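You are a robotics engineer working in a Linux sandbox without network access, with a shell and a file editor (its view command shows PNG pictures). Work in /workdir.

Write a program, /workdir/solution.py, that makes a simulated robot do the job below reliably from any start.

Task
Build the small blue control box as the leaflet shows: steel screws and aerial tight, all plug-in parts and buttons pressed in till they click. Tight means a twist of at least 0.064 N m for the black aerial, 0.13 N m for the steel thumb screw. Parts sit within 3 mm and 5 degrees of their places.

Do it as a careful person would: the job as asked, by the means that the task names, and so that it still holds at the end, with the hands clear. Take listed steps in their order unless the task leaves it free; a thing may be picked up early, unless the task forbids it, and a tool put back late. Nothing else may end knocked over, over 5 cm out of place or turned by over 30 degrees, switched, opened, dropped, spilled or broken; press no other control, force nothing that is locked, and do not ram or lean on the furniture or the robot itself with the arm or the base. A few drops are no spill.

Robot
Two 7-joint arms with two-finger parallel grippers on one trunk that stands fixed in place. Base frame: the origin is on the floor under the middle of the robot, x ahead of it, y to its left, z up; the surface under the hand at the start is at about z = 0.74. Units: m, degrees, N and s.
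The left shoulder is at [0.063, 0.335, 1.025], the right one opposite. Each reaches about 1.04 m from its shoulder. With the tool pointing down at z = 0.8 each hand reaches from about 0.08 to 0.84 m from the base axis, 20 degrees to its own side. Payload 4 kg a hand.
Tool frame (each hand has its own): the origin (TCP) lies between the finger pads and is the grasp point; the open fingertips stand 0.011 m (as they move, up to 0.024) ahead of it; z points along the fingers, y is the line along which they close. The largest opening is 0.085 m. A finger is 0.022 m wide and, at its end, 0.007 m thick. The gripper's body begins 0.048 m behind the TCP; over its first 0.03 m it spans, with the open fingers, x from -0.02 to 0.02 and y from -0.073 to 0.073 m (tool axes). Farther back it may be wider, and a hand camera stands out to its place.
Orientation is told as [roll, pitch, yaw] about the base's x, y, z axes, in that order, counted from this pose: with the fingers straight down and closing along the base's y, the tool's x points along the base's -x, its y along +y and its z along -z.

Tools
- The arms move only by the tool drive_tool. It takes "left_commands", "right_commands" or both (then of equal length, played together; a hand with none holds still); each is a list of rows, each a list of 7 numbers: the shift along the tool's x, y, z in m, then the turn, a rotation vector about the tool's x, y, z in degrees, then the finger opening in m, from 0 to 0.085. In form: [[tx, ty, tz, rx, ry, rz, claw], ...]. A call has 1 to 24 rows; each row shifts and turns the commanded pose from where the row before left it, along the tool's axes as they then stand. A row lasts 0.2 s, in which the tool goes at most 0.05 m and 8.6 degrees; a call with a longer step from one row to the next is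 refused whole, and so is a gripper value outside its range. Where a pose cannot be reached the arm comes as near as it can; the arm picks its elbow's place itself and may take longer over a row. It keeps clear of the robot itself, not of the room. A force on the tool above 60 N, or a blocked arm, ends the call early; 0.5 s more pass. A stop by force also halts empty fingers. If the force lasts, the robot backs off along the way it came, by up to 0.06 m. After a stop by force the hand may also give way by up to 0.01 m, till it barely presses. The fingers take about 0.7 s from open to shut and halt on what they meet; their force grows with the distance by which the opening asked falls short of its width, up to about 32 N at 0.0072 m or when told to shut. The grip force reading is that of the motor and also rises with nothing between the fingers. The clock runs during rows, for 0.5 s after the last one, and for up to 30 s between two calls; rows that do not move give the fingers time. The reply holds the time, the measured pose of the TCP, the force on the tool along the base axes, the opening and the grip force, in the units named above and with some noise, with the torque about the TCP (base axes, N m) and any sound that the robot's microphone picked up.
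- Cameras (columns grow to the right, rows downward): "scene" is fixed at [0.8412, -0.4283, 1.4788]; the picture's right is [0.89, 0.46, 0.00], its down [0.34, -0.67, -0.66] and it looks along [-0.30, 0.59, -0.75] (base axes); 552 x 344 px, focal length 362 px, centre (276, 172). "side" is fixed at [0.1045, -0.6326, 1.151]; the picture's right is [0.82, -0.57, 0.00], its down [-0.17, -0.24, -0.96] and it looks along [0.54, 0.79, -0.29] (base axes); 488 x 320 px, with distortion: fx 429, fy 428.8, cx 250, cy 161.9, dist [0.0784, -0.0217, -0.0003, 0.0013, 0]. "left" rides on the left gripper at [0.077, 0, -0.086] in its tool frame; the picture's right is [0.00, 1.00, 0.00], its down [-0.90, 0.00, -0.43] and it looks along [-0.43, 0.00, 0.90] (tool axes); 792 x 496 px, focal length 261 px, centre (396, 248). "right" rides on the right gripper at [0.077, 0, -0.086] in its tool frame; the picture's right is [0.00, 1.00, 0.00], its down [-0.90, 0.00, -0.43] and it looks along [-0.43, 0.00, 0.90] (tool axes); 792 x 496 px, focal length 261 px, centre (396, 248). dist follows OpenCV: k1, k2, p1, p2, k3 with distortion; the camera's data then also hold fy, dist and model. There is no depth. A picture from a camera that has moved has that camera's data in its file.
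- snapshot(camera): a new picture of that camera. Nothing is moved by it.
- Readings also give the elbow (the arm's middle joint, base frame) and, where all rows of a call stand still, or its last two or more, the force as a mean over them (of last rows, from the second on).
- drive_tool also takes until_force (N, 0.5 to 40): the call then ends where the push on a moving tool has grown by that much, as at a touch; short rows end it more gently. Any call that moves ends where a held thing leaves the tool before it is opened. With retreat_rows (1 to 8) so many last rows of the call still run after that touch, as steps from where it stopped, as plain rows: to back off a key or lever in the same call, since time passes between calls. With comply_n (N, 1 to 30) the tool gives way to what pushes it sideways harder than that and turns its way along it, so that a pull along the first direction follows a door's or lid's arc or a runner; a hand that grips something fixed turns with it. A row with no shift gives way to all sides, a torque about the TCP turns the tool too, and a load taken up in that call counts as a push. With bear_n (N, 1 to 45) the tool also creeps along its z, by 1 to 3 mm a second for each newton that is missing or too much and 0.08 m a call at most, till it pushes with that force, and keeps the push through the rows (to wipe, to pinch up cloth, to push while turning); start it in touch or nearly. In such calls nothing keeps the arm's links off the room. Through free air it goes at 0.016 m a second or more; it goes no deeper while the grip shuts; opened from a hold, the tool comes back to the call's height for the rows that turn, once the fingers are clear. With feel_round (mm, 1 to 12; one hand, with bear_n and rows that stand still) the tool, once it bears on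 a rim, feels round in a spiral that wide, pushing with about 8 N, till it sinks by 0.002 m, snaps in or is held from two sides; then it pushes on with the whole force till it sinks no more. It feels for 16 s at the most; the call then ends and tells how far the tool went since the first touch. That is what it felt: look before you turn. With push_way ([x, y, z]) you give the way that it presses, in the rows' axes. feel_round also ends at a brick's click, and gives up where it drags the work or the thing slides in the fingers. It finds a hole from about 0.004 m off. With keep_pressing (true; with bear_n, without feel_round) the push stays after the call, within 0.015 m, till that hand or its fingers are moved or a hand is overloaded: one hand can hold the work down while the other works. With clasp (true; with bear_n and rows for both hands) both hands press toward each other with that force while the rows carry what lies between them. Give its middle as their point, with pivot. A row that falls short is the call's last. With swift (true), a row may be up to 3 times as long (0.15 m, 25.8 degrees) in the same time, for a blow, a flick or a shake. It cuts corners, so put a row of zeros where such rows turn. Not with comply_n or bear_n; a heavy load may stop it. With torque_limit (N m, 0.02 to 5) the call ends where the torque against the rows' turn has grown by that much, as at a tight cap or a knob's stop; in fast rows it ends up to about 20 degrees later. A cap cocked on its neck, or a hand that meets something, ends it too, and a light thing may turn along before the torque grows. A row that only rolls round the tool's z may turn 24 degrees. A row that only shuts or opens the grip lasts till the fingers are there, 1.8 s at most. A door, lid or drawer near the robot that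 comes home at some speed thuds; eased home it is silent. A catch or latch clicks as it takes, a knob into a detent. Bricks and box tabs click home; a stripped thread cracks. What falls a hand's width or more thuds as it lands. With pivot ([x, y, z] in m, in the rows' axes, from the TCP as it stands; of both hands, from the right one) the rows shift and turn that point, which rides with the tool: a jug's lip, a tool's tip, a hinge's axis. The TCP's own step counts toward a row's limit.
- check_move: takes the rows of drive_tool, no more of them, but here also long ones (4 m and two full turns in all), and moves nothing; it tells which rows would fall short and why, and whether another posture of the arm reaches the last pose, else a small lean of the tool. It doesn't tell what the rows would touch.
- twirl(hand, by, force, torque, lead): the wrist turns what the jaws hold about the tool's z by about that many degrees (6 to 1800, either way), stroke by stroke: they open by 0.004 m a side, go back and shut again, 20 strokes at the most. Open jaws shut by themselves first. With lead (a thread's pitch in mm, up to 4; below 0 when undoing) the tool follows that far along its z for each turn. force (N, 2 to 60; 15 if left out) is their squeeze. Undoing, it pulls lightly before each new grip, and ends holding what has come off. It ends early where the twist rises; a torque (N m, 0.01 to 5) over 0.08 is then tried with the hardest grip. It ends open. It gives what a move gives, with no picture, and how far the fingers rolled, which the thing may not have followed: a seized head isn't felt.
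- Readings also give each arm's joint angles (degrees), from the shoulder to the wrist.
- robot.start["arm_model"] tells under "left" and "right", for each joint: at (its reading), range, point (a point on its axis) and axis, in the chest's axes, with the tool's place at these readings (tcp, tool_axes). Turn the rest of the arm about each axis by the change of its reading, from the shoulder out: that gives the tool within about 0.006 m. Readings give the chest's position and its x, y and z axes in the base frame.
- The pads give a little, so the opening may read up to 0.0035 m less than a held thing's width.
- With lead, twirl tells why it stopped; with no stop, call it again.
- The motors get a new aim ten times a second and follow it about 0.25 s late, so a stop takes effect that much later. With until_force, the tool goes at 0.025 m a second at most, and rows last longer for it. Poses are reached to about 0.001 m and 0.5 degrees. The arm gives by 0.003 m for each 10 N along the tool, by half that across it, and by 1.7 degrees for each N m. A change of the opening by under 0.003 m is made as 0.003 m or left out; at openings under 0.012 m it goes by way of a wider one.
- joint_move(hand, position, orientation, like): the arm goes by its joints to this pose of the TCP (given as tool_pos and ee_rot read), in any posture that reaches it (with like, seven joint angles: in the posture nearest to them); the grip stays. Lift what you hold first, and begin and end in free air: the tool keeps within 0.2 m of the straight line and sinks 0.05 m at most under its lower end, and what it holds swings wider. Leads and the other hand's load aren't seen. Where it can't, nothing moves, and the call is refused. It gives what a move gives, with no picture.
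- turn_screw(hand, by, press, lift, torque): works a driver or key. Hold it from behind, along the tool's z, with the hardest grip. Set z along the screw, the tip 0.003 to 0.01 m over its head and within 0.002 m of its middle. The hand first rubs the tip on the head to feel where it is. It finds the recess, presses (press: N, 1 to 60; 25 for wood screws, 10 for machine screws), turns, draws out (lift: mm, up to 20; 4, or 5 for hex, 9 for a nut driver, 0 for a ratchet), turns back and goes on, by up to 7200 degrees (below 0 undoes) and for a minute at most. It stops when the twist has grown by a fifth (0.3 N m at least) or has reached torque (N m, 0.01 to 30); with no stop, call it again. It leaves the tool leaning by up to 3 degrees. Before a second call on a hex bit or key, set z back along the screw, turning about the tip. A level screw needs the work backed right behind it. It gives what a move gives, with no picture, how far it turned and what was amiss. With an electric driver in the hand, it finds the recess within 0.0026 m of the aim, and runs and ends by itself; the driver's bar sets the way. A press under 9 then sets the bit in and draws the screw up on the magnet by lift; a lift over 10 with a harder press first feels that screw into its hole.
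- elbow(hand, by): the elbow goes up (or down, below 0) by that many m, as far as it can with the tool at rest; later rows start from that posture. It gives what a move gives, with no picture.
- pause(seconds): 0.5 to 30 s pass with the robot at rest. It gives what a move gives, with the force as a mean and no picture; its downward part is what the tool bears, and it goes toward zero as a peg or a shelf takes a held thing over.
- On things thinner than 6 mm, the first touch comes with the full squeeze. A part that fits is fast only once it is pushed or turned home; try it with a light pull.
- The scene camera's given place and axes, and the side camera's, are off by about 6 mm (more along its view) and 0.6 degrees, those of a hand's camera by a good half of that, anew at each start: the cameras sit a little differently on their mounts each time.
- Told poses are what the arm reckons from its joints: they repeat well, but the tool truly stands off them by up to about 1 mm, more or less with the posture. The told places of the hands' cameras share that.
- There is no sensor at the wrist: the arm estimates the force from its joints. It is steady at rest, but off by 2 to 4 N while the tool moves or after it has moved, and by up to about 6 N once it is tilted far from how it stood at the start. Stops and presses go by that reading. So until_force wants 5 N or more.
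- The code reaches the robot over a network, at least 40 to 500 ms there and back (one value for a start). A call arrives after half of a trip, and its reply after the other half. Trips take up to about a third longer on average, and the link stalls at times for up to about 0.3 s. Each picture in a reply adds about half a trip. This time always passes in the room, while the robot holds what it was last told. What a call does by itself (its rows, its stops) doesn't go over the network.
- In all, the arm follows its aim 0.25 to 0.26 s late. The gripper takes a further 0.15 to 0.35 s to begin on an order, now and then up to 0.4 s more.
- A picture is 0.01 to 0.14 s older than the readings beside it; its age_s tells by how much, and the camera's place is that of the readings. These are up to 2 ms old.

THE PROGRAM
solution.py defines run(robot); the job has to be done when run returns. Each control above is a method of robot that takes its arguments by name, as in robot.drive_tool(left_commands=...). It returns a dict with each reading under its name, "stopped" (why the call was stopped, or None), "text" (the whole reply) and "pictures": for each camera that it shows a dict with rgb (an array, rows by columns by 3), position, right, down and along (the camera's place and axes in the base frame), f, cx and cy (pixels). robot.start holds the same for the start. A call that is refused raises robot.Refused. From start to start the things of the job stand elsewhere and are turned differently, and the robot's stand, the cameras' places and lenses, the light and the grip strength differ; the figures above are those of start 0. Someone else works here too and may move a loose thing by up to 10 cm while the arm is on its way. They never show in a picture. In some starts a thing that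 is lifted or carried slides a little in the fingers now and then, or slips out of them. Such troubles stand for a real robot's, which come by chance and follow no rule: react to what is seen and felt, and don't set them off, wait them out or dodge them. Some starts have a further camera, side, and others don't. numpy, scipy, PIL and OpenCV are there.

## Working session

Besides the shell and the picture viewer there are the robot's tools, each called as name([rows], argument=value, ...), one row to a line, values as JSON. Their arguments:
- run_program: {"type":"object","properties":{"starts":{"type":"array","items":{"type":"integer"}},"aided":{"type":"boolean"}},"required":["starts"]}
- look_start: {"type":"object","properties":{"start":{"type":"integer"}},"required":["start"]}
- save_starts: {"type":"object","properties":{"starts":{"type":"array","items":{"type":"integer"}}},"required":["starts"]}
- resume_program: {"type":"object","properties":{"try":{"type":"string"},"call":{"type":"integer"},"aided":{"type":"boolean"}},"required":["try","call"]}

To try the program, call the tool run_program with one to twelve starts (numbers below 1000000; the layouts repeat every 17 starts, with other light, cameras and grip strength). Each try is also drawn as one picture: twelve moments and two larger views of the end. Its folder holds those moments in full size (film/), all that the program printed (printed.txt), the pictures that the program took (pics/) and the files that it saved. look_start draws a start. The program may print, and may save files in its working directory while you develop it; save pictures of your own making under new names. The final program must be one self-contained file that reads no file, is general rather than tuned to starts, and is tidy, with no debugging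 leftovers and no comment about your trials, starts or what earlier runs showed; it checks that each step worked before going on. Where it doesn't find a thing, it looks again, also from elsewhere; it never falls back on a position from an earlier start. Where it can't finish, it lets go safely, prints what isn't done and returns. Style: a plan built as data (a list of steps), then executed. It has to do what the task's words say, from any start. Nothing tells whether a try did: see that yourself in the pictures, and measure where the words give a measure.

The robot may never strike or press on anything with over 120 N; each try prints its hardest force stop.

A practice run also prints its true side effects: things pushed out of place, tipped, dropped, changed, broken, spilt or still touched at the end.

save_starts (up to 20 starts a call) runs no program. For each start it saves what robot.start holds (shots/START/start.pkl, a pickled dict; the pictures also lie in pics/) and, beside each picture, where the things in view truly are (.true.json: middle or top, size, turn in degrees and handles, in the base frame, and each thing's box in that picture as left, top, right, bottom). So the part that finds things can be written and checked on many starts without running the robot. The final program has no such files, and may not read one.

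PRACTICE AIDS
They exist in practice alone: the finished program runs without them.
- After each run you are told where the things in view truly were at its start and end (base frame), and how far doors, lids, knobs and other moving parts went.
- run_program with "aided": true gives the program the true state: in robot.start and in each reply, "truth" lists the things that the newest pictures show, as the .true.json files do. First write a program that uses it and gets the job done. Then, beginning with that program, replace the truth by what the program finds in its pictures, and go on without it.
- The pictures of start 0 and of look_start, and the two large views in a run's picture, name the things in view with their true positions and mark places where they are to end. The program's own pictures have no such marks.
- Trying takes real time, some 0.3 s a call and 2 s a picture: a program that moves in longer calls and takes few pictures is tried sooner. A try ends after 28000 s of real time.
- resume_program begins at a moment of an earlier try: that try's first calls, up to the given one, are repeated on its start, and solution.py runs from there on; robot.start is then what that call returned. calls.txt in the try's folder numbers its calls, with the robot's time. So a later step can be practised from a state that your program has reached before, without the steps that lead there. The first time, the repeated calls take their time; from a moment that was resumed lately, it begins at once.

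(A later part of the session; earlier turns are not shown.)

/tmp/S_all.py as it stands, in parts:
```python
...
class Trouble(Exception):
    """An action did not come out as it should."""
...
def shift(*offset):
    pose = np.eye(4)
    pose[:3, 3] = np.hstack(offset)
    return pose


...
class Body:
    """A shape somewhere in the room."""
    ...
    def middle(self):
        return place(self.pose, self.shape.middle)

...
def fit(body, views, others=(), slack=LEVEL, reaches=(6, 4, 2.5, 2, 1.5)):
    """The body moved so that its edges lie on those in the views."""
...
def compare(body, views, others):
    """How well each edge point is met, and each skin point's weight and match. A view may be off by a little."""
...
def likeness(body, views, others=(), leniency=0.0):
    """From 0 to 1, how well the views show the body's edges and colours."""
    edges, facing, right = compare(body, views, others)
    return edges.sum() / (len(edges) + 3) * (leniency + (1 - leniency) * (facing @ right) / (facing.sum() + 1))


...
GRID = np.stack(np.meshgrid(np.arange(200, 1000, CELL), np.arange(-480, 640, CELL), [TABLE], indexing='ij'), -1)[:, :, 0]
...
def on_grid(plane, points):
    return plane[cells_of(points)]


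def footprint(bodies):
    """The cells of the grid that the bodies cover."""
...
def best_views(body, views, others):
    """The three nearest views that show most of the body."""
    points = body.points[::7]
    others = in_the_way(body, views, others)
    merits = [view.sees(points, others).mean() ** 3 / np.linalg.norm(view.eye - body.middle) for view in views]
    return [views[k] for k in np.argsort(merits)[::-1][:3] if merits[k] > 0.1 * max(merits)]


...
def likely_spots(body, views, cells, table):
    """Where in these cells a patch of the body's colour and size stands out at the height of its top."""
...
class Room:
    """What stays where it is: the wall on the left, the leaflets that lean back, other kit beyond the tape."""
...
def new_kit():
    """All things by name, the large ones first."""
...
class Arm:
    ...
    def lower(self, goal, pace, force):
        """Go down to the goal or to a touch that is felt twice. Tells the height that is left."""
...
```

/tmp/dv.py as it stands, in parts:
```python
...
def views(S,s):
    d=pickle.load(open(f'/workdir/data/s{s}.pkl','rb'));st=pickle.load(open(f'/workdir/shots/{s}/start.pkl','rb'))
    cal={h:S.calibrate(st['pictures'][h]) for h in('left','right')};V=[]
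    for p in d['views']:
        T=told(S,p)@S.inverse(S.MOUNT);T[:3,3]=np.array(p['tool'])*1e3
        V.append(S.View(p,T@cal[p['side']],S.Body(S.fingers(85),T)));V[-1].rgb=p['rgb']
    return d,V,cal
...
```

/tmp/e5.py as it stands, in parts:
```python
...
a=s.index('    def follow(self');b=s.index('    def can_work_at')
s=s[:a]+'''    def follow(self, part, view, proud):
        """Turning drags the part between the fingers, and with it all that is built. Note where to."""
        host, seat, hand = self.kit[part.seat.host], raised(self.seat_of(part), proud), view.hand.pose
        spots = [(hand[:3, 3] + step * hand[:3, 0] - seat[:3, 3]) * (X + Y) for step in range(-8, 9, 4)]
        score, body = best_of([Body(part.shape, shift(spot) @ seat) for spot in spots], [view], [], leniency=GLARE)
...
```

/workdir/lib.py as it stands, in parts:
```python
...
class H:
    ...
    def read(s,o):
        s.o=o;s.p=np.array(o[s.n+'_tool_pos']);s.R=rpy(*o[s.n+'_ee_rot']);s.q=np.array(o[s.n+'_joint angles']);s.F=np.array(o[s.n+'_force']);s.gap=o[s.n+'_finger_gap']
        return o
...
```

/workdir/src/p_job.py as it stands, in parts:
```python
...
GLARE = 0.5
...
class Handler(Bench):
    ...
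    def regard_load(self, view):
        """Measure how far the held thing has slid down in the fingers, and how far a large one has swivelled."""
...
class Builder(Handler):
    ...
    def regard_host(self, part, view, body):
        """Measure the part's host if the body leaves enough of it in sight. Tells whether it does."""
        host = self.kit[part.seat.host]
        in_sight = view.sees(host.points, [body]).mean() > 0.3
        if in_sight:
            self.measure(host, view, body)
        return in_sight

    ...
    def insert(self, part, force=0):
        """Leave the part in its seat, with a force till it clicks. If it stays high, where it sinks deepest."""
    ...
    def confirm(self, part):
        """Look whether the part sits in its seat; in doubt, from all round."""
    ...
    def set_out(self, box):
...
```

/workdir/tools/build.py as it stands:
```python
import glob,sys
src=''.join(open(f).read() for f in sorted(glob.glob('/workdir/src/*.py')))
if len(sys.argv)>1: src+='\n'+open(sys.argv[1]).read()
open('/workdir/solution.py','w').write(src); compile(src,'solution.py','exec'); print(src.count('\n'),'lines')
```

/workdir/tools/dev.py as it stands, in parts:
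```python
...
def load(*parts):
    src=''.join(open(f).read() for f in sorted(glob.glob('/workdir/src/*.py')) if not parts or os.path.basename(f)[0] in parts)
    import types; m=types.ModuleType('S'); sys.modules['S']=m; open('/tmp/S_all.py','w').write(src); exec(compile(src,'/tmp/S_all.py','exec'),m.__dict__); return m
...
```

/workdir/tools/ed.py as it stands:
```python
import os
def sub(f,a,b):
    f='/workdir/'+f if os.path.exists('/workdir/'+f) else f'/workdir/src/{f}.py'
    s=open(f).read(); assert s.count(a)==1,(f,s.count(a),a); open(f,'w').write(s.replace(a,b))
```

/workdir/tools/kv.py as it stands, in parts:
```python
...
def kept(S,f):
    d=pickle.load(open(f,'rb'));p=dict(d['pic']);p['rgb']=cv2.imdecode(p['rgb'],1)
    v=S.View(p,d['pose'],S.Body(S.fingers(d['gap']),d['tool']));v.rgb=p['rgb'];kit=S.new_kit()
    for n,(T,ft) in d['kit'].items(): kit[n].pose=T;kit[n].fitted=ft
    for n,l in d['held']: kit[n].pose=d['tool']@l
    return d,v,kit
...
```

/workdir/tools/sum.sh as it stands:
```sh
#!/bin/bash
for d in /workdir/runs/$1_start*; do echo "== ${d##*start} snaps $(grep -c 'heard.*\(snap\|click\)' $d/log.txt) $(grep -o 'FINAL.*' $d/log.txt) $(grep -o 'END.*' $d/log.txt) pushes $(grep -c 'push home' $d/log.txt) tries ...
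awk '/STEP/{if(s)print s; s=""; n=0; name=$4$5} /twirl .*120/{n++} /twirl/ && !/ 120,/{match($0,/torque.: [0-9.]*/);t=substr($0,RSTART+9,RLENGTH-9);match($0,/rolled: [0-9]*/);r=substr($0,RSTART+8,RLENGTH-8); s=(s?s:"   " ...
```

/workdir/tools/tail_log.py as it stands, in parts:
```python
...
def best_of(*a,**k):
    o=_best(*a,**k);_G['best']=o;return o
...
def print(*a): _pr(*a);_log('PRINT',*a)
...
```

```bash
cd /workdir; tools/sum.sh 039 | cut -c1-220; for s in 59 66 50 72; do echo "-- $s"; grep -B6 -A1 TROUBLE runs/039_start$s/log.txt | grep -v -e PRINT -e until_force -e twirl -e follow| cut -c1-150 | head -30; done
```

```text
== 50 snaps 8 FINAL off: [] END real 2171 cpu 164 pushes 0 tries 13 refused 0 grip force 37
   firstscrew 19x 0.145/11! 0.19/1!;   secondscrew 18x 0.145/11! 0.19/2!;   aerial 9x 0.085/2! 0.11/2!;
== 59 snaps 8 FINAL off: [] END real 2044 cpu 113 pushes 0 tries 13 refused 0 grip force 29
   firstscrew 18x 0.145/12! 0.19/2!;   secondscrew 19x 0.145/2! 0.19/17!;   aerial 9x 0.085/2! 0.11/2!;
== 66 snaps 8 FINAL off: [] END real 2576 cpu 192 pushes 2 tries 18 refused 19 grip force 29
   firstscrew 18x 0.145/21! 0.19/1!;   secondscrew 19x 0.145/11! 0.19/10!;   aerial 9x 0.085/2! 0.11/1!;
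== 67 snaps 8 FINAL off: [] END real 1914 cpu 72 pushes 0 tries 13 refused 0 grip force 43
   firstscrew 19x 0.145/2! 0.19/2!;   secondscrew 18x 0.145/22! 0.19/1!;   aerial 9x 0.085/2! 0.11/2!;
== 68 snaps 8 FINAL off: [] END real 1660 cpu 63 pushes 0 tries 13 refused 0 grip force 27
   firstscrew 19x 0.145/12! 0.19/1!;   secondscrew 18x 0.145/11! 0.19/2!;   aerial 9x 0.085/2! 0.11/18!;
== 72 snaps 8 FINAL off: [] END real 1994 cpu 117 pushes 0 tries 13 refused 0 grip force 23
   firstscrew 19x 0.145/2! 0.19/2!;   secondscrew 19x 0.145/11! 0.19/17!;   aerial 9x 0.085/2! 0.11/2!;
== 76 snaps 8 FINAL off: [] END real 2040 cpu 82 pushes 0 tries 13 refused 0 grip force 33
   firstscrew 18x 0.145/11! 0.19/1!;   secondscrew 19x 0.145/17! 0.19/2!;   aerial 9x 0.085/2! 0.11/2!;
== 79 snaps 8 FINAL off: [] END real 1792 cpu 87 pushes 0 tries 13 refused 0 grip force 29
   firstscrew 18x 0.145/11! 0.19/2!;   secondscrew 18x 0.145/11! 0.19/1!;   aerial 9x 0.085/2! 0.11/2!;
-- 59
[474 1228]     drive_tool {'bear_n': 16} z 818.9 gap 21.5 F (-9.2 -6.7 15.1) | heard: snap
[474 1228]   tried (0.0 0.0) height -0.9 clicked True
[474 1228]   let go, height -0.9
[476 1232] STEP white button
[476 1232]  take white button left w 22 lean 0 at (525 -40 748) cost 4.3
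[481 1244]   measure white button 0.89 err(0.1 0.1 0.0 0.0) tilt 0
[486 1253] TROUBLE in take the fingers did not close on the white button score 0.89
--
[546 1335]   load (-0.3 0.3 0.0) (0.0 -0.0 0.0) gap 22.0 0.53 err(0.1 -0.3 0.2 0.0) tilt 0
[546 1335]   measure lid 0.69 err(0.1 -0.4 0.0 -0.4) tilt 0
[549 1342]     drive_tool {'bear_n': 16} z 819.5 gap 22.0 F (-7.2 1.4 14.5) | heard: snap
[549 1342]   tried (0.0 0.0) height -0.3 clicked True
[549 1342]   let go, height -0.3
[551 1345] STEP black button
[551 1345] TROUBLE in insert the black button is not to be seen score 0.69
-- 66
[54 130]   load (-0.3 0.3 -0.0) (-0.0 0.0 0.1) gap 2.9 0.66 err(-0.7 0.9 1.0 -0.1) tilt 1
[56 137]   let go, height 0.2
[61 145]   measure box 0.73 err(0.2 0.6 0.0 -0.3) tilt 0
[61 145] STEP board
[61 145]  take board left w 20 lean 0 at (457 224 751) cost 3.7
[64 152]   measure board 0.68 err(-0.2 0.6 1.0 0.2) tilt 0
[69 164] TROUBLE in take the fingers did not close on the board score 0.68
--
[203 426]   tried (0.0 0.0) height -0.3 clicked True
[203 426]   let go, height -0.3
[205 430] STEP lid
[205 430]  take lid left w 38 lean 30 at (745 -86 756) cost 13.1
[211 460]   measure lid 0.76 err(-0.5 0.9 0.0 -0.4) tilt 0
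[218 474]   gap 37.7 force 28
[218 474] TROUBLE in travel the left arm has no clear way score 0.76
[218 474] TROUBLE in travel the left arm has no clear way score 0.76
[223 492]   load (0.9 0.5 -1.2) (0.0 -0.0 1.4) gap 37.7 0.57 err(-0.4 -0.0 4.3 0.0) tilt 2
--
[489 1410] REFUSED joint_move it found no way there; nothing moved
[490 1412] REFUSED joint_move it found no way there; nothing moved
[491 1414] REFUSED joint_move it found no way there; nothing moved
[492 1416] REFUSED joint_move it found no way there; nothing moved
[493 1418] REFUSED joint_move it found no way there; nothing moved
[494 1420] REFUSED joint_move it found no way there; nothing moved
[494 1420] TROUBLE in travel the left arm has no clear way score 0.71
[494 1420] REFUSED joint_move it found no way there; nothing moved
--
[561 1564]   load (-0.2 -0.4 -42.2) (0.0 0.0 0.0) gap 21.3 0.08 err(-0.7 0.7 -69.3 0.0) tilt 1
[561 1564]   measure lid 0.64 err(-0.5 0.4 0.0 -0.4) tilt 0
[564 1572]     drive_tool {'bear_n': 16} z 840.0 gap 21.3 F (1.0 -3.1 1.2) | 
-- 50
[134 217]   let go, height -0.3
[136 220] STEP lid
[136 220]  take lid right w 38 lean 0 at (685 -211 756) cost 4.9
[140 230]   measure lid 0.78 err(0.2 -1.5 0.0 0.2) tilt 0
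[147 241]   gap 37.5 force 36
[148 242]     joint_move {} z 864.4 gap 0.0 F (-1.0 2.9 0.5) | stopped: the held thing left the tool
[149 244] TROUBLE in travel the lid slipped out of the fingers score 0.78
--
[223 396]   tried (0.0 0.0) height 1.6 clicked False
[223 396]   let go, height 1.6
[228 401]   confirm 0.79 (-0.0 -0.1 1.4) err(0.8 -1.0 0.0 0.3) tilt 0
[228 401] STEP first screw
[228 401] TROUBLE in insert the first screw is not to be seen score 0.79
--
[381 824]   let go, height 1.3
[386 829]   measure lid 0.74 err(0.5 -0.8 0.0 0.4) tilt 0
[386 829]   confirm 0.68 (-0.0 -0.0 0.9) err(0.9 -1.1 0.0 0.0) tilt 0
[386 829] STEP second screw
[386 829]  take second screw left w 18 lean 10 at (788 308 752) cost 4.3
[390 849]   measure second screw 0.60 err(0.3 0.1 0.0 0.0) tilt 0
[395 858] TROUBLE in take the fingers did not close on the second screw score 0.60
-- 72
[154 305]     drive_tool {'bear_n': 20} z 780.2 gap 50.1 F (-3.7 4.3 18.5) | heard: snap
[154 305]   tried (0.0 0.0) height -0.1 clicked True
[154 305]   let go, height -0.1
[156 308] STEP lid
[156 308]  take lid right w 38 lean 20 at (775 -74 756) cost 8.1
[160 329]   measure lid 0.78 err(-0.3 0.7 0.0 0.4) tilt 0
[165 339] TROUBLE in take the fingers did not close on the lid score 0.78
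```

```bash
cd /workdir; sed -n '/^\[48[0-9] /,/STEP white/p' runs/039_start66/log.txt | grep -v -e PRINT -e follow | cut -c1-170 | uniq -f2 | head -90; for s in 59:48[0-9] 66:6[4-9] 50:39[0-9] 72:16[0-9]; do grep -E "^\[${s#*:} " runs/039_start${s%:*}/log.txt | cut -c1-200; done
```

```text
[480 1391] REFUSED joint_move it found no way there; nothing moved
[494 1420] TROUBLE in travel the left arm has no clear way score 0.71
[494 1420] REFUSED joint_move it found no way there; nothing moved
[499 1438]   load (-0.3 -0.0 0.0) (-0.0 -0.0 -0.2) gap 26.0 0.72 err(0.1 -0.0 1.1 -0.4) tilt 0
[499 1438]   measure lid 0.64 err(-0.5 -0.2 0.0 -0.3) tilt 0
[503 1444]   load (-0.3 -0.0 0.0) (-0.0 -0.0 -0.2) gap 26.0 0.57 err(-0.3 0.1 1.1 -0.4) tilt 0
[503 1444]   measure lid 0.60 err(-0.3 -0.0 0.0 -0.3) tilt 0
[506 1452]     drive_tool {'bear_n': 24} z 821.5 gap 26.0 F (-9.0 -0.7 23.9) | 
[506 1452]   tried (0.0 0.0) height 0.4 clicked False
[509 1455]   load (-0.3 -0.0 0.0) (-0.0 -0.0 -0.2) gap 26.0 0.30 err(-0.3 -1.0 0.8 -0.7) tilt 5
[509 1455]   measure lid 0.56 err(-0.4 -0.2 0.0 -0.4) tilt 0
[511 1460]     drive_tool {'until_force': 6} z 822.9 gap 26.0 F (-1.0 -3.6 3.7) | stopped in row 6: 
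[513 1464]     drive_tool {'bear_n': 24} z 821.7 gap 26.0 F (-9.3 -2.6 24.2) | 
[513 1464]   tried (0.0 0.0) height 0.6 clicked False
[516 1466]   load (-0.3 -0.0 0.0) (-0.0 -0.0 -0.2) gap 26.0 0.27 err(-0.7 -0.7 0.7 -0.6) tilt 5
[516 1466]   measure lid 0.56 err(0.1 -0.0 0.0 -0.4) tilt 0
[518 1472]     drive_tool {'until_force': 6} z 822.6 gap 26.0 F (-1.6 -4.2 4.5) | stopped in row 6: 
[520 1475]     drive_tool {'bear_n': 24} z 821.7 gap 26.0 F (-12.0 -2.1 24.3) | 
[520 1475]   tried (1.3 0.0) height 0.6 clicked False
[520 1475]   let go, height -1.4
[522 1480]   push home
[526 1492]   measure tile 0.91 err(-0.6 0.4 1.0 -0.4) tilt 0
[530 1503]     drive_tool {'bear_n': 32} z 826.5 gap 0.0 F (-9.1 1.7 30.7) | heard: snap
[531 1505] STEP green button
[531 1505]  take green button left w 22 lean 0 at (473 134 748) cost 3.9
[535 1514]   measure green button 0.66 err(-0.5 0.6 0.0 0.0) tilt 0
[542 1528]   gap 21.6 force 8
[545 1533]   load (-0.1 -0.3 -14.8) (0.0 0.0 0.0) gap 21.3 0.08 err(-1.0 -0.1 -41.6 0.0) tilt 0
[545 1533]   measure lid 0.66 err(-0.5 0.6 0.0 -0.4) tilt 0
[549 1540]   load (-0.1 -0.3 -16.6) (0.0 0.0 0.0) gap 21.3 0.11 err(-0.8 0.0 -43.6 0.0) tilt 0
[549 1540]   measure lid 0.54 err(-0.6 0.7 0.0 -0.4) tilt 0
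[552 1548]     drive_tool {'bear_n': 16} z 815.9 gap 21.3 F (-0.2 -1.6 5.1) | 
[552 1548]   tried (0.0 0.0) height -20.5 clicked False
[555 1551]   load (-0.2 -0.3 -33.2) (0.0 0.0 0.0) gap 21.3 0.12 err(-1.1 0.5 -59.7 0.0) tilt 0
[555 1551]   measure lid 0.56 err(-0.4 0.4 0.0 -0.4) tilt 0
[558 1560]     drive_tool {'bear_n': 16} z 827.5 gap 21.3 F (-0.2 -0.7 1.9) | 
[558 1560]   tried (0.0 0.0) height -25.5 clicked False
[561 1564]   load (-0.2 -0.4 -42.2) (0.0 0.0 0.0) gap 21.3 0.08 err(-0.7 0.7 -69.3 0.0) tilt 1
[561 1564]   measure lid 0.64 err(-0.5 0.4 0.0 -0.4) tilt 0
[564 1572]     drive_tool {'bear_n': 16} z 840.0 gap 21.3 F (1.0 -3.1 1.2) | 
[564 1572]   tried (1.3 0.0) height -22.0 clicked False
[564 1572]   let go, height -23.0
[566 1575]   push home
[570 1581] TROUBLE in measure the green button is not where it was score 0.21
[610 1645] stock: missing ['green button']
[610 1645]  hunt green button
[623 1695]   near (674 52 800) 0.52 ('(709 68 795)', 'tilt 180', 'err(0.0 0.4 -0.1 0.0) tilt 180')
[623 1695]  take green button left w 22 lean 140 at (709 68 795) cost 18.9
[626 1741]   measure green button 0.62 err(-0.4 1.1 -0.1 0.0) tilt 180
[633 1755]   gap 21.3 force 29
[633 1755]   put at (448 54 756) tilt 90
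[637 1764]   load (-0.1 -0.2 0.0) (-0.0 0.0 -0.0) gap 21.3 0.47 err(0.1 -0.1 5.0 0.0) tilt 90
[639 1771]   let go, height -0.9
[641 1775]  hunt green button
[654 1822]   near (452 60 756) 0.49 ('(452 58 751)', 'tilt 86', 'err(0.2 0.5 4.0 0.0) tilt 87')
[654 1822]  take green button left w 22 lean 40 at (452 58 751) cost 16.7
[657 1843]   measure green button 0.61 err(0.5 1.6 4.0 0.0) tilt 87
[664 1856]   gap 21.6 force 28
[669 1869]   load (0.0 -0.6 -4.0) (-0.0 -0.0 -0.0) gap 21.6 0.62 err(-1.1 0.4 0.0 0.0) tilt 4
[669 1869]   measure lid 0.65 err(-1.0 0.3 0.0 -0.2) tilt 0
[673 1875]   load (0.0 -0.6 -4.0) (-0.0 -0.0 -0.0) gap 21.6 0.61 err(-0.6 0.9 0.2 0.0) tilt 4
[673 1875]   measure lid 0.66 err(-0.8 0.4 0.0 -0.3) tilt 0
[676 1883]     drive_tool {'bear_n': 16} z 822.7 gap 21.6 F (-5.8 -1.3 15.7) | heard: snap
[676 1883]   tried (0.0 0.0) height -1.1 clicked True
[676 1883]   let go, height -1.0
[678 1888] STEP white button
[481 1244]   measure white button 0.89 err(0.1 0.1 0.0 0.0) tilt 0
[486 1253] TROUBLE in take the fingers did not close on the white button score 0.89
[486 1253] PRINT white button: the fingers did not close on the white button
[64 152]   measure board 0.68 err(-0.2 0.6 1.0 0.2) tilt 0
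[69 164] TROUBLE in take the fingers did not close on the board score 0.68
[69 164] PRINT board: the fingers did not close on the board
[390 849]   measure second screw 0.60 err(0.3 0.1 0.0 0.0) tilt 0
[395 858] TROUBLE in take the fingers did not close on the second screw score 0.60
[395 858] PRINT second screw: the fingers did not close on the second screw
[160 329]   measure lid 0.78 err(-0.3 0.7 0.0 0.4) tilt 0
[165 339] TROUBLE in take the fingers did not close on the lid score 0.78
[165 339] PRINT lid: the fingers did not close on the lid
```

```bash
cd /workdir; grep -nE "^ *(48[1-7])[ .:]" runs/039_start59/calls.txt | cut -c1-260; sed -n 1,3p runs/039_start59/calls.txt | cut -c1-200; grep -c "did not close" runs/03*/log.txt | grep -v ':0'; ls runs/039_start59/pics | tail -3
```

```text
481:481 1244.0 s snapshot
482:482 1245.9 s drive_tool
483:483 1246.9 s drive_tool
484:484 1249.9 s drive_tool
485:485 1251.3 s drive_tool
486:486 1252.7 s drive_tool
487:487 1254.7 s drive_tool
1 1.1 s drive_tool
2 2.0 s drive_tool
3 9.2 s joint_move
runs/034_start17/log.txt:4
runs/034_start23/log.txt:6
runs/036_start41/log.txt:2
runs/037_start40/log.txt:2
runs/038_start50/log.txt:2
runs/039_start50/log.txt:2
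runs/039_start59/log.txt:2
runs/039_start66/log.txt:2
runs/039_start72/log.txt:2
778_right.png
785_left.json
785_left.png
```

```bash
cd /workdir; sed -n 531,546p runs/039_start66/calls.txt | tr '\n' ';'; echo; sed -n 60,70p runs/039_start66/calls.txt | tr '\n' ';'; echo; sed -n 450,466p runs/039_start59/calls.txt | tr '\n' ';'; ls runs/039_start66/pics | grep png | awk -F_ '$1>=560 && $1<=600' | tr '\n' ' '; grep -n "^\[5[34][0-9] " runs/039_start66/log.txt | cut -c1-200; ls runs/039_start66/v5[34]*
```

```text
531 1505.0 s drive_tool;532 1510.8 s joint_move;533 1513.0 s drive_tool;534 1514.4 s pause;535 1514.9 s snapshot;536 1517.4 s drive_tool;537 1518.8 s drive_tool;538 1522.2 s drive_tool;539 1523.8 s drive_tool;540 1525.2 s pause;541 1525.7 s snapshot;542 1527.8 s drive_tool;543 1531.8 s joint_move;544 1533.3 s pause;545 1533.8 s snapshot;546 1535.8 s joint_move;
60 144.6 s pause;61 145.2 s snapshot;62 151.0 s joint_move;63 152.5 s pause;64 153.0 s snapshot;65 155.4 s drive_tool;66 156.7 s drive_tool;67 160.1 s drive_tool;68 161.9 s drive_tool;69 163.7 s drive_tool;70 165.9 s drive_tool;
450 1188.0 s drive_tool;451 1189.6 s drive_tool;452 1191.0 s drive_tool;453 1196.3 s joint_move;454 1199.3 s joint_move;455 1200.4 s pause;456 1200.5 s snapshot;457 1202.2 s drive_tool;458 1203.2 s drive_tool;459 1206.2 s drive_tool;460 1207.6 s drive_tool;461 1208.8 s pause;462 1208.9 s snapshot;463 1210.4 s drive_tool;464 1214.0 s joint_move;465 1215.1 s pause;466 1215.2 s snapshot;574_left.png 578_left.png 584_left.png 591_left.png 232:[530 1503]     drive_tool {'bear_n': 32} z 826.5 gap 0.0 F (-9.1 1.7 30.7) | heard: snap
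233:[531 1505] STEP green button
234:[531 1505]  take green button left w 22 lean 0 at (473 134 748) cost 3.9
235:[535 1514]   measure green button 0.66 err(-0.5 0.6 0.0 0.0) tilt 0
236:[542 1528]   gap 21.6 force 8
237:[545 1533]   load (-0.1 -0.3 -14.8) (0.0 0.0 0.0) gap 21.3 0.08 err(-1.0 -0.1 -41.6 0.0) tilt 0
238:[545 1533]   measure lid 0.66 err(-0.5 0.6 0.0 -0.4) tilt 0
239:[549 1540]   load (-0.1 -0.3 -16.6) (0.0 0.0 0.0) gap 21.3 0.11 err(-0.8 0.0 -43.6 0.0) tilt 0
240:[549 1540]   measure lid 0.54 err(-0.6 0.7 0.0 -0.4) tilt 0
runs/039_start66/v535_green.pkl
runs/039_start66/v545_lid.pkl
runs/039_start66/v549_lid.pkl
```

```bash
cd /workdir; ls runs/039_start66/pics | grep png | tr '\n' ' ' | cut -c1-1500; cat > /tmp/a.py <<'E'
import sys; sys.path.insert(0,'/workdir/tools')
from kv import *
S=load();ims=[]
for f in ('v535_green','v545_lid','v549_lid'):
    d,v,kit=kept(S,f'/workdir/runs/039_start66/{f}.pkl')
    print(f,np.round(d['tool'][:3,3],1),[x for x in d['truth'] if 'green' in x['name']])
    ims.append(cv2.resize(v.rgb[150:496,220:570,::-1],None,fx=1.4,fy=1.4))
cv2.imwrite('/workdir/view/a.png',np.hstack(ims))
E
python3 /tmp/a.py
```

```text
000_left.png 000_right.png 000_scene.png 000_side.png 008_left.png 012_left.png 015_left.png 019_left.png 023_left.png 026_left.png 030_left.png 034_left.png 039_right.png 043_right.png 046_right.png 050_right.png 056_left.png 064_left.png 069_left.png 078_left.png 082_left.png 096_left.png 099_left.png 103_left.png 106_left.png 109_left.png 113_left.png 116_left.png 120_left.png 124_right.png 128_right.png 131_right.png 134_right.png 139_left.png 146_left.png 150_left.png 155_left.png 163_left.png 166_left.png 173_left.png 177_left.png 182_left.png 192_left.png 198_left.png 203_left.png 207_left.png 218_left.png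 225_left.png 229_left.png 233_left.png 247_left.png 253_left.png 260_left.png 264_left.png 271_left.png 275_left.png 281_left.png 285_left.png 289_left.png 299_left.png 307_left.png 312_left.png 316_left.png 321_left.png 325_left.png 329_left.png 334_left.png 338_left.png 343_left.png 347_left.png 351_left.png 356_left.png 360_left.png 365_left.png 369_left.png 373_left.png 378_left.png 382_left.png 387_left.png 391_left.png 396_left.png 399_left.png 405_left.png 410_left.png 414_left.png 423_left.png 430_left.png 435_left.png 439_left.png 443_left.png 447_left.png 452_left.png 456_left.png 460_left.png 465_left.png 469_left.png 473_left.png 478_left.png 482_left.png 486_left.png 490_left.png 495_left.png 499_left.png 503_left.png 507_left.png 512_left.png 516_left.png 521_left.png 524_left.png 530_left.png 574_left.png 578_left.png 584_left.png 591_left.png 602_left
v535_green [472.9 133.8 828.1] [{'name': 'green run button', 'centre': [0.473, 0.133, 0.747], 'size': [0.022, 0.022, 0.015], 'yaw': -126.0, 'tilt': 0, 'foot_top_z': [0.74, 0.755]}]
v545_lid [674.1  51.1 880.1] [{'name': 'green run button', 'centre': [0.675, 0.051, 0.886], 'size': [0.022, 0.022, 0.015], 'yaw': -145.0, 'tilt': 0, 'foot_top_z': [0.879, 0.894]}]
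v549_lid [674.3  52.2 849.9] [{'name': 'green run button', 'centre': [0.675, 0.052, 0.856], 'size': [0.022, 0.022, 0.015], 'yaw': -145.0, 'tilt': 0, 'foot_top_z': [0.849, 0.864]}]
```

View /workdir/view/a.png

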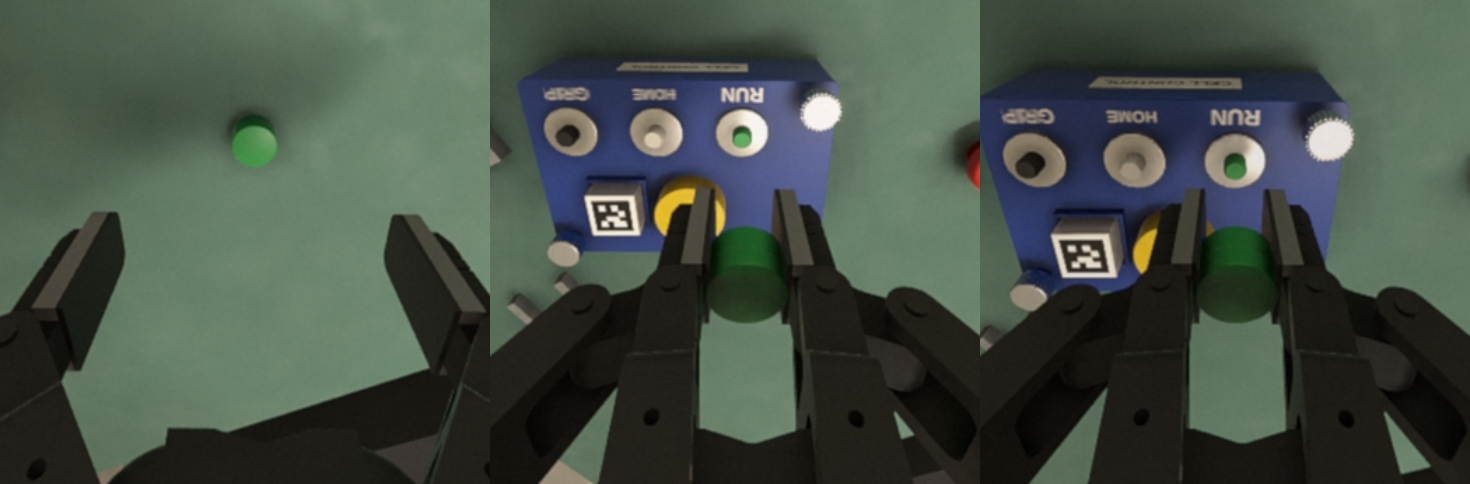

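```bash
cd /workdir; python3 - <<'E'
import cv2,json,numpy as np,glob
fs=sorted(f for f in glob.glob('runs/039_start66/pics/*_left.png') if 600<=int(f.split('/')[-1][:3])<=632)
ims=[]
for f in fs:
    j=json.load(open(f[:-4]+'.json'));print(f[-12:],j.get('position'),j.get('age_s'),j.get('t'))
    ims.append(cv2.resize(cv2.imread(f)[150:496,260:530],None,fx=.9,fy=.9))
cv2.imwrite('view/a.png',np.hstack(ims))
E
```

```text
602_left.png [0.707, 0.1994, 0.9667] 0.018 None
611_left.png [0.5391, 0.0948, 0.9147] 0.034 None
617_left.png [0.5385, 0.0946, 0.8542] 0.041 None
621_left.png [0.7409, 0.0126, 0.9663] 0.041 None
625_left.png [0.741, 0.0138, 0.936] 0.05 None
631_left.png [0.742, 0.0138, 0.9356] 0.04 None
```

View /workdir/view/a.png

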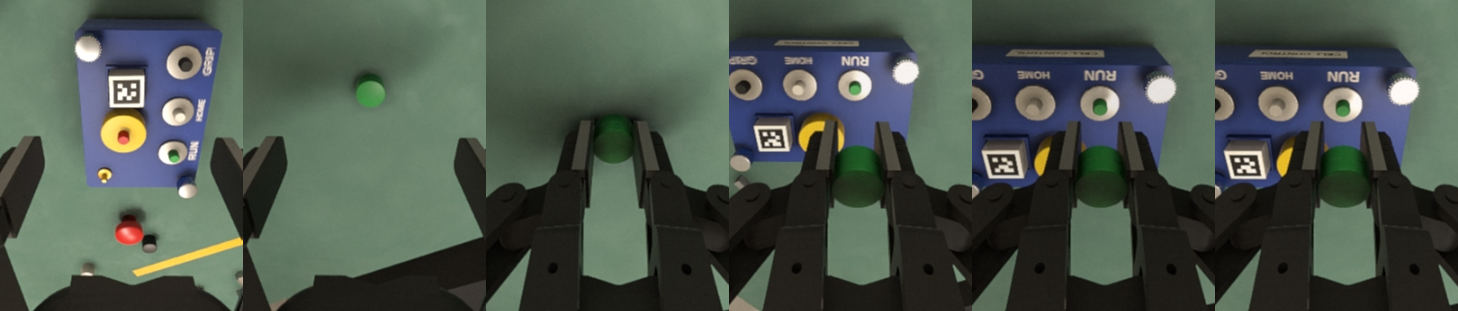

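```bash
cd /workdir; cat > solution.py <<'E'
def run(robot):
    s=robot.start
    print('start',s['left_finger_gap'],s['left_finger_force'],s['left_tool_pos'])
    r=robot.drive_tool(left_commands=[[0,0,0,0,0,0,0]])
    print([l for l in r['text'].splitlines() if 'right_' not in l and 'chest' not in l and 'joint' not in l and 'picture' not in l.lower()])
    for k in range(3):
        r=robot.pause(seconds=.5);print(r['t'],r['left_finger_gap'],r['left_finger_force'])
E
cat runs/03[6-9]*/log.txt | grep '  load (' | awk '{for(i=1;i<=NF;i++) if($i=="gap") print $(i+2)}' | sort -n | head -30 | tr '\n' ' '
```

```text
0.08 0.08 0.11 0.12 0.27 0.30 0.34 0.35 0.35 0.36 0.36 0.36 0.36 0.36 0.36 0.37 0.37 0.37 0.37 0.37 0.37 0.37 0.37 0.37 0.37 0.37 0.37 0.38 0.38 0.38 
```

resume_program(try="runs/039_start66", call=67, aided=true)

```text
start 66: the program ran to its end; ended at 167 s after 4 calls; force stops 0; side effects: none; picture: runs/040_start66/film.png
truly, at the start (base frame, m): blue control box middle [0.711, 0.1, 0.762], turned -4.0 degrees; circuit board middle [0.457, 0.223, 0.75], turned 12.0 degrees; blue box lid middle [0.745, -0.087, 0.756], turned -107.0 degrees; orange relay middle [0.465, 0.066, 0.753], turned 153.0 degrees; radio card middle [0.74, 0.309, 0.759], turned -93.0 degrees; battery pack middle [0.667, 0.341, 0.754], turned 86.0 degrees; steel thumb screw middle [0.766, 0.424, 0.752], turned -125.0 degrees; steel thumb screw middle [0.632, 0.383, 0.752], turned 46.0 degrees; marker tile middle [0.681, 0.207, 0.747], turned -44.0 degrees; green run button middle [0.473, 0.133, 0.747], turned -126.0 degrees; white home button middle [0.448, -0.145, 0.747], turned 90.0 degrees; black grip button middle [0.567, -0.127, 0.747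], turned 13.0 degrees; red stop mushroom middle [0.561, -0.074, 0.754], turned 90.0 degrees; black aerial middle [0.777, 0.223, 0.791], turned -93.0 degrees; board rest middle [0.58, 0.275, 0.746], turned -90.0 degrees; small parts holder middle [0.758, 0.28, 0.751], turned -93.0 degrees
truly, at the end (base frame, m): blue control box middle [0.668, 0.084, 0.762], turned 60.0 degrees; circuit board middle [0.482, 0.272, 0.75], turned 12.0 degrees; blue box lid middle [0.745, -0.087, 0.756], turned -107.0 degrees; orange relay middle [0.465, 0.066, 0.753], turned 153.0 degrees; radio card middle [0.74, 0.309, 0.759], turned -93.0 degrees; battery pack middle [0.667, 0.341, 0.754], turned 86.0 degrees; steel thumb screw middle [0.766, 0.424, 0.752], turned -125.0 degrees; steel thumb screw middle [0.632, 0.383, 0.752], turned 46.0 degrees; marker tile middle [0.681, 0.207, 0.747], turned -44.0 degrees; green run button middle [0.473, 0.133, 0.747], turned -126.0 degrees; white home button middle [0.448, -0.145, 0.747], turned 90.0 degrees; black grip button middle [0.567, -0.127, 0.747], turned 13.0 degrees; red stop mushroom middle [0.561, -0.074, 0.754], turned 90.0 degrees; black aerial middle [0.777, 0.223, 0.791], turned -93.0 degrees; board rest middle [0.58, 0.275, 0.746], turned -90.0 degrees; small parts holder middle [0.758, 0.28, 0.751], turned -93.0 degrees
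start 0.0304 0.1 [0.4538, 0.2216, 0.7773]
['t: 161.9', 'left_tool_pos: [0.454, 0.2216, 0.7776]', 'left_ee_rot: [0.0, -0.1, -167.8]', 'left_force: [0.4, -2.3, 1.8]', 'left_mean force: [0.29, -2.25, 1.72]', 'left_ft_torque: [0.53, 0.25, -0.01]', 'left_finger_gap: 0.0', 'left_finger_force: 23.8', 'left_elbow: [0.306, 0.2678, 1.36]']
163.4 0.0 23.5
164.9 0.0 24.0
166.4 0.0 23.6
```

```bash
cd /workdir; cat > /tmp/e.py <<'E'
import sys; sys.path.insert(0,'/workdir/tools')
from ed import sub
sub('p_job','''        """Measure how far the held thing has slid down in the fingers, and how far a large one has swivelled."""''',
'''        """Measure how far the held thing has slid down, or a large one swivelled. Returns its body, if it is seen."""''')
sub('p_job','''        _, load = best_of(guesses, [view], [], np.r_[3 * Z, 0, 0, 0] + swivel, leniency=GLARE)
''','''        score, load = best_of(guesses, [view], [], np.r_[3 * Z, 0, 0, 0] + swivel, leniency=GLARE)
        if score < GLIMPSED:
            return None
''')
sub('p_job','SEEN = 0.35\n','SEEN, GLIMPSED = 0.35, 0.17\n')
sub('p_job','''        return self.regard_host(part, view, self.regard_load(view))
''','''        load = self.regard_load(view)
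        if not load:
            raise Trouble(f'the {part.name} has shifted in the fingers')
        return self.regard_host(part, view, load)
''')
sub('p_job','''        else:
            self.insert(part)
            self.confirm(part)
''','''            return
        if self.failures and not self.kit['board'].fitted:
            self.set_out(self.kit['box'])
        self.insert(part)
        self.confirm(part)
''')
E
python3 /tmp/e.py; python3 tools/build.py tools/tail_log.py; grep -h "stock: missing" runs/03[6-9]*/log.txt | sed 's/.*missing//' | sort | uniq -c | sort -rn | head -20
cat > /tmp/a.py <<'E'
import sys; sys.path.insert(0,'/workdir/tools')
from kv import *
S=load()
for run,name,tn in [('039_start59','black button','black grip button'),('039_start50','first screw','steel thumb screw')]:
    V=[kept(S,f) for f in sorted(glob.glob(f'/workdir/runs/{run}/v*_survey1.pkl'))];views=[v for _,v,_ in V]
    room,poses=pickle.load(open(f'/workdir/runs/{run}/bench1.pkl','rb'));kit=S.new_kit()
    for n,p in poses.items(): kit[n].pose=p
    R=S.Room.__new__(S.Room);R.__dict__=room
    T={tuple(np.round(x['centre'],2)):x for d,_,_ in V for x in d['truth'] if x['name']==tn}
    oth=[t for t in kit.values() if t.pose is not None];th=kit[name]
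    free=R.ours&~S.footprint([o for o in oth if o.name!='rest'])
    print(run,'spots',S.likely_spots(S.Body(th.shape,S.shift(0,0,740)),views,free,~R.beyond)[:,:2].tolist())
    for x in T.values():
        b=S.Body(th.shape,S.shift(*np.array(x['centre'][:2])*1e3,740));near=S.best_views(b,views,oth)
        f=S.fit(b,near,oth);e,fa,r=S.compare(f,near,oth)
        print(' truth',x['centre'],len(near),'like %.2f edges %.2f col %.2f'%(S.likeness(f,near,oth),e.mean(),fa@r/fa.sum()),'free',S.on_grid(free,b.middle))
E
python3 /tmp/a.py
```

```text
1970 lines
     41  []
      8  ['second screw']
      8  ['board']
      5  ['first screw']
      4  ['rest']
      4  ['lid']
      3  ['lid', 'black button']
      1  ['mushroom']
      1  ['lid', 'first screw']
      1  ['green button']
      1  ['black button']
039_start59 spots [[200.0, -192.0], [200.0, 220.0], [200.0, -32.0], [200.0, 28.0], [200.0, -104.0], [200.0, 364.0], [200.0, -156.0], [200.0, 192.0], [200.0, -236.0], [200.0, -68.0]]Traceback (most recent call last):
  File "/tmp/a.py", line 15, in <module>
    f=S.fit(b,near,oth);e,fa,r=S.compare(f,near,oth)
  File "/tmp/S_all.py", line 550, in fit
    others = in_the_way(body, views, others)
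  File "/tmp/S_all.py", line 543, in in_the_way
    lines = np.vstack([np.linspace(body.middle, view.eye, 12) for view in views])
    return _nx.concatenate(arrs, 0, dtype=dtype, casting=casting)
           ~~~~~~~~~~~~~~~^^^^^^^^^^^^^^^^^^^^^^^^^^^^^^^^^^^^^^^
ValueError: need at least one array to concatenate
```

```bash
cd /workdir; sed -i 's/        f=S.fit(b,near,oth)/        print(x["centre"],[round(v.sees(b.points[::7],oth).mean(),2) for v in views],[(o.name,np.round(o.middle)) for o in oth if o.gap_to(b.middle[None])<30])\n        if not near: continue\n        f=S.fit(b,near,oth)/' /tmp/a.py; cat >> /tmp/a.py <<'E'
    if name.startswith('black'):
        im=np.hstack([R.mat,R.ours,free]).astype(np.uint8)*255;cv2.imwrite('/workdir/view/a.png',np.vstack([cv2.resize(im,(1584,400),interpolation=0),np.hstack([cv2.resize(views[k].rgb[:,:,::-1],(528,330)) for k in (0,7,8)])[:,:,1]]))
E
python3 /tmp/a.py
```

```text
039_start59 spots [[200.0, -192.0], [200.0, 220.0], [200.0, -32.0], [200.0, 28.0], [200.0, -104.0], [200.0, 364.0], [200.0, -156.0], [200.0, 192.0], [200.0, -236.0], [200.0, -68.0]]
[0.382, 0.001, 0.747] [np.float64(0.0), np.float64(0.0), np.float64(0.0), np.float64(0.0), np.float64(0.0), np.float64(0.0), np.float64(0.0), np.float64(0.0), np.float64(0.0), np.float64(0.0), np.float64(0.0), np.float64(0.0)] [('black button', array([382.,   1., 748.]))]
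039_start50 spots [[944.0, 212.0], [808.0, 212.0], [852.0, 212.0], [772.0, -32.0], [776.0, 184.0], [772.0, -72.0], [884.0, 244.0], [772.0, -192.0], [528.0, 208.0], [840.0, -248.0]]
[0.788, 0.308, 0.752] [np.float64(0.0), np.float64(0.0), np.float64(0.0), np.float64(0.0), np.float64(0.0), np.float64(0.0), np.float64(0.0), np.float64(0.0), np.float64(0.0), np.float64(0.0), np.float64(0.0), np.float64(0.0)] [('first screw', array([789., 308., 752.]))]
[0.669, -0.053, 0.752] [np.float64(0.0), np.float64(0.11), np.float64(0.14), np.float64(0.22), np.float64(0.16), np.float64(0.16), np.float64(0.16), np.float64(0.0), np.float64(0.0), np.float64(0.05), np.float64(0.03), np.float64(0.05)] [('second screw', array([669., -54., 752.]))]
 truth [0.669, -0.053, 0.752] 3 like 0.00 edges nan col nan free False/tmp/a.py:18: RuntimeWarning: Mean of empty slice.
  print(' truth',x['centre'],len(near),'like %.2f edges %.2f col %.2f'%(S.likeness(f,near,oth),e.mean(),fa@r/fa.sum()),'free',S.on_grid(free,b.middle))
numpy/_core/_methods.py:144: RuntimeWarning: invalid value encountered in scalar divide
  ret = ret.dtype.type(ret / rcount)
/tmp/a.py:18: RuntimeWarning: invalid value encountered in scalar divide
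  print(' truth',x['centre'],len(near),'like %.2f edges %.2f col %.2f'%(S.likeness(f,near,oth),e.mean(),fa@r/fa.sum()),'free',S.on_grid(free,b.middle))
```

View /workdir/view/a.png

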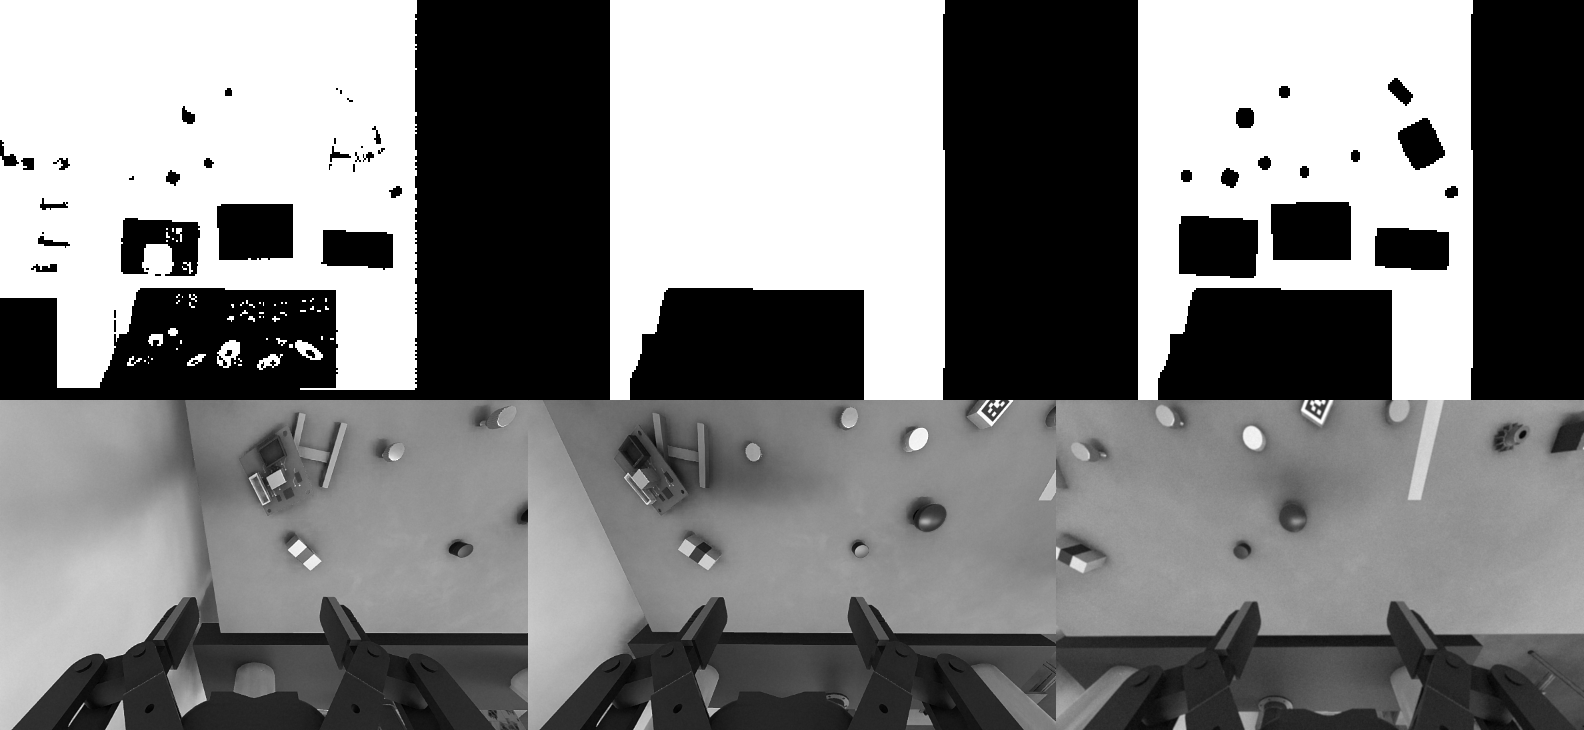

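```bash
cd /workdir; cat > /tmp/a.py <<'E'
import sys; sys.path.insert(0,'/workdir/tools')
from kv import *
import re
S=load()
TN={'black button':'black grip button','first screw':'steel thumb screw','second screw':'steel thumb screw','mushroom':'red stop mushroom','green button':'green run button'}
for run in sorted(glob.glob('/workdir/runs/03[6-9]_start*')):
  for k,m in enumerate(re.findall(r'stock: missing \[(.*)\]',open(run+'/log.txt').read()),1):
   for name in re.findall(r"'(.*?)'",m):
    if name not in TN or not os.path.exists(f'{run}/bench{k}.pkl'): continue
    V=[kept(S,f) for f in sorted(glob.glob(f'{run}/v*_survey{k}.pkl'))];views=[v for _,v,_ in V]
    room,poses=pickle.load(open(f'{run}/bench{k}.pkl','rb'));kit=S.new_kit()
    for n,p in poses.items(): kit[n].pose=p
    R=S.Room.__new__(S.Room);R.__dict__=room
    T={tuple(np.round(x['centre'],2)):x for d,_,_ in V for x in d['truth'] if x['name']==TN[name]}
    oth=[t for t in kit.values() if t.pose is not None];th=kit[name]
    free=R.ours&~S.footprint([o for o in oth if o.name!='rest'])
    sp=S.likely_spots(S.Body(th.shape,S.shift(0,0,740)),views,free,~R.beyond)[:,:2]
    for x in T.values():
        if x['foot_top_z'][0]>.742 or x.get('tilt'): continue
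        b=S.Body(th.shape,S.shift(*np.array(x['centre'][:2])*1e3,740));near=S.best_views(b,views,oth)
        if not S.on_grid(free,b.middle) or not near: continue
        f=S.fit(b,near,oth);e,fa,r=S.compare(f,near,oth);d=np.linalg.norm(sp-b.middle[:2],axis=1)
        print(run[-11:],k,name,x['centre'],len(near),'like %.2f edges %.2f col %.2f'%(S.likeness(f,near,oth),e.mean(),fa@r/fa.sum()),'rank',d.argmin(),'%.0f'%d.min(),'ours ymin',S.GRID[R.ours][:,1].min())
E
python3 /tmp/a.py
```

```text
037_start42 2 black button [0.382, 0.001, 0.747] 3 like 0.49 edges 0.75 col 0.68 rank 2 187 ours ymin -308.0
038_start59 2 black button [0.382, 0.001, 0.747] 3 like 0.55 edges 0.81 col 0.69 rank 3 182 ours ymin -308.0
038_start59 5 black button [0.382, 0.001, 0.747] 3 like 0.53 edges 0.81 col 0.68 rank 4 187 ours ymin -308.0
039_start50 2 first screw [0.669, -0.053, 0.752] 3 like 0.01 edges 0.23 col 0.02 rank 0 72 ours ymin -300.0
039_start59 2 black button [0.382, 0.001, 0.747] 3 like 0.54 edges 0.80 col 0.69 rank 3 187 ours ymin -308.0
```

```bash
cd /workdir; cat > /tmp/e.py <<'E'
import sys; sys.path.insert(0,'/workdir/tools')
from ed import sub
sub('f_room','''        self.ours = ~self.beyond & (GRID[..., 1] > border)
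''','''        self.ours = ~self.beyond & (GRID[..., 1] > border) & (GRID[..., 0] > self.NEAR_EDGE)
''')
sub('f_room','''    OVER_TAPE = 50
''','''    OVER_TAPE = 50
    NEAR_EDGE = 230
''')
E
python3 /tmp/e.py; python3 tools/build.py tools/tail_log.py; sed -i 's/free=R.ours&/free=R.ours\&(S.GRID[...,0]>230)\&/' /tmp/a.py; python3 /tmp/a.py
```

```text
1971 lines
037_start42 2 black button [0.382, 0.001, 0.747] 3 like 0.49 edges 0.75 col 0.68 rank 1 2 ours ymin -308.0
038_start59 2 black button [0.382, 0.001, 0.747] 3 like 0.55 edges 0.81 col 0.69 rank 0 2 ours ymin -308.0
038_start59 5 black button [0.382, 0.001, 0.747] 3 like 0.53 edges 0.81 col 0.68 rank 0 4 ours ymin -308.0
039_start50 2 first screw [0.669, -0.053, 0.752] 3 like 0.01 edges 0.23 col 0.02 rank 0 72 ours ymin -300.0
039_start59 2 black button [0.382, 0.001, 0.747] 3 like 0.54 edges 0.80 col 0.69 rank 0 4 ours ymin -308.0
```

```bash
cd /workdir; grep -h -o "heard: .*" runs/03[6-9]*/log.txt | sed 's| /.*||' | sort | uniq -c | sort -rn | head; cat runs/039_start72/printed.txt | head -5
```

```text
    216 heard: snap
lid: the fingers did not close on the lid
```

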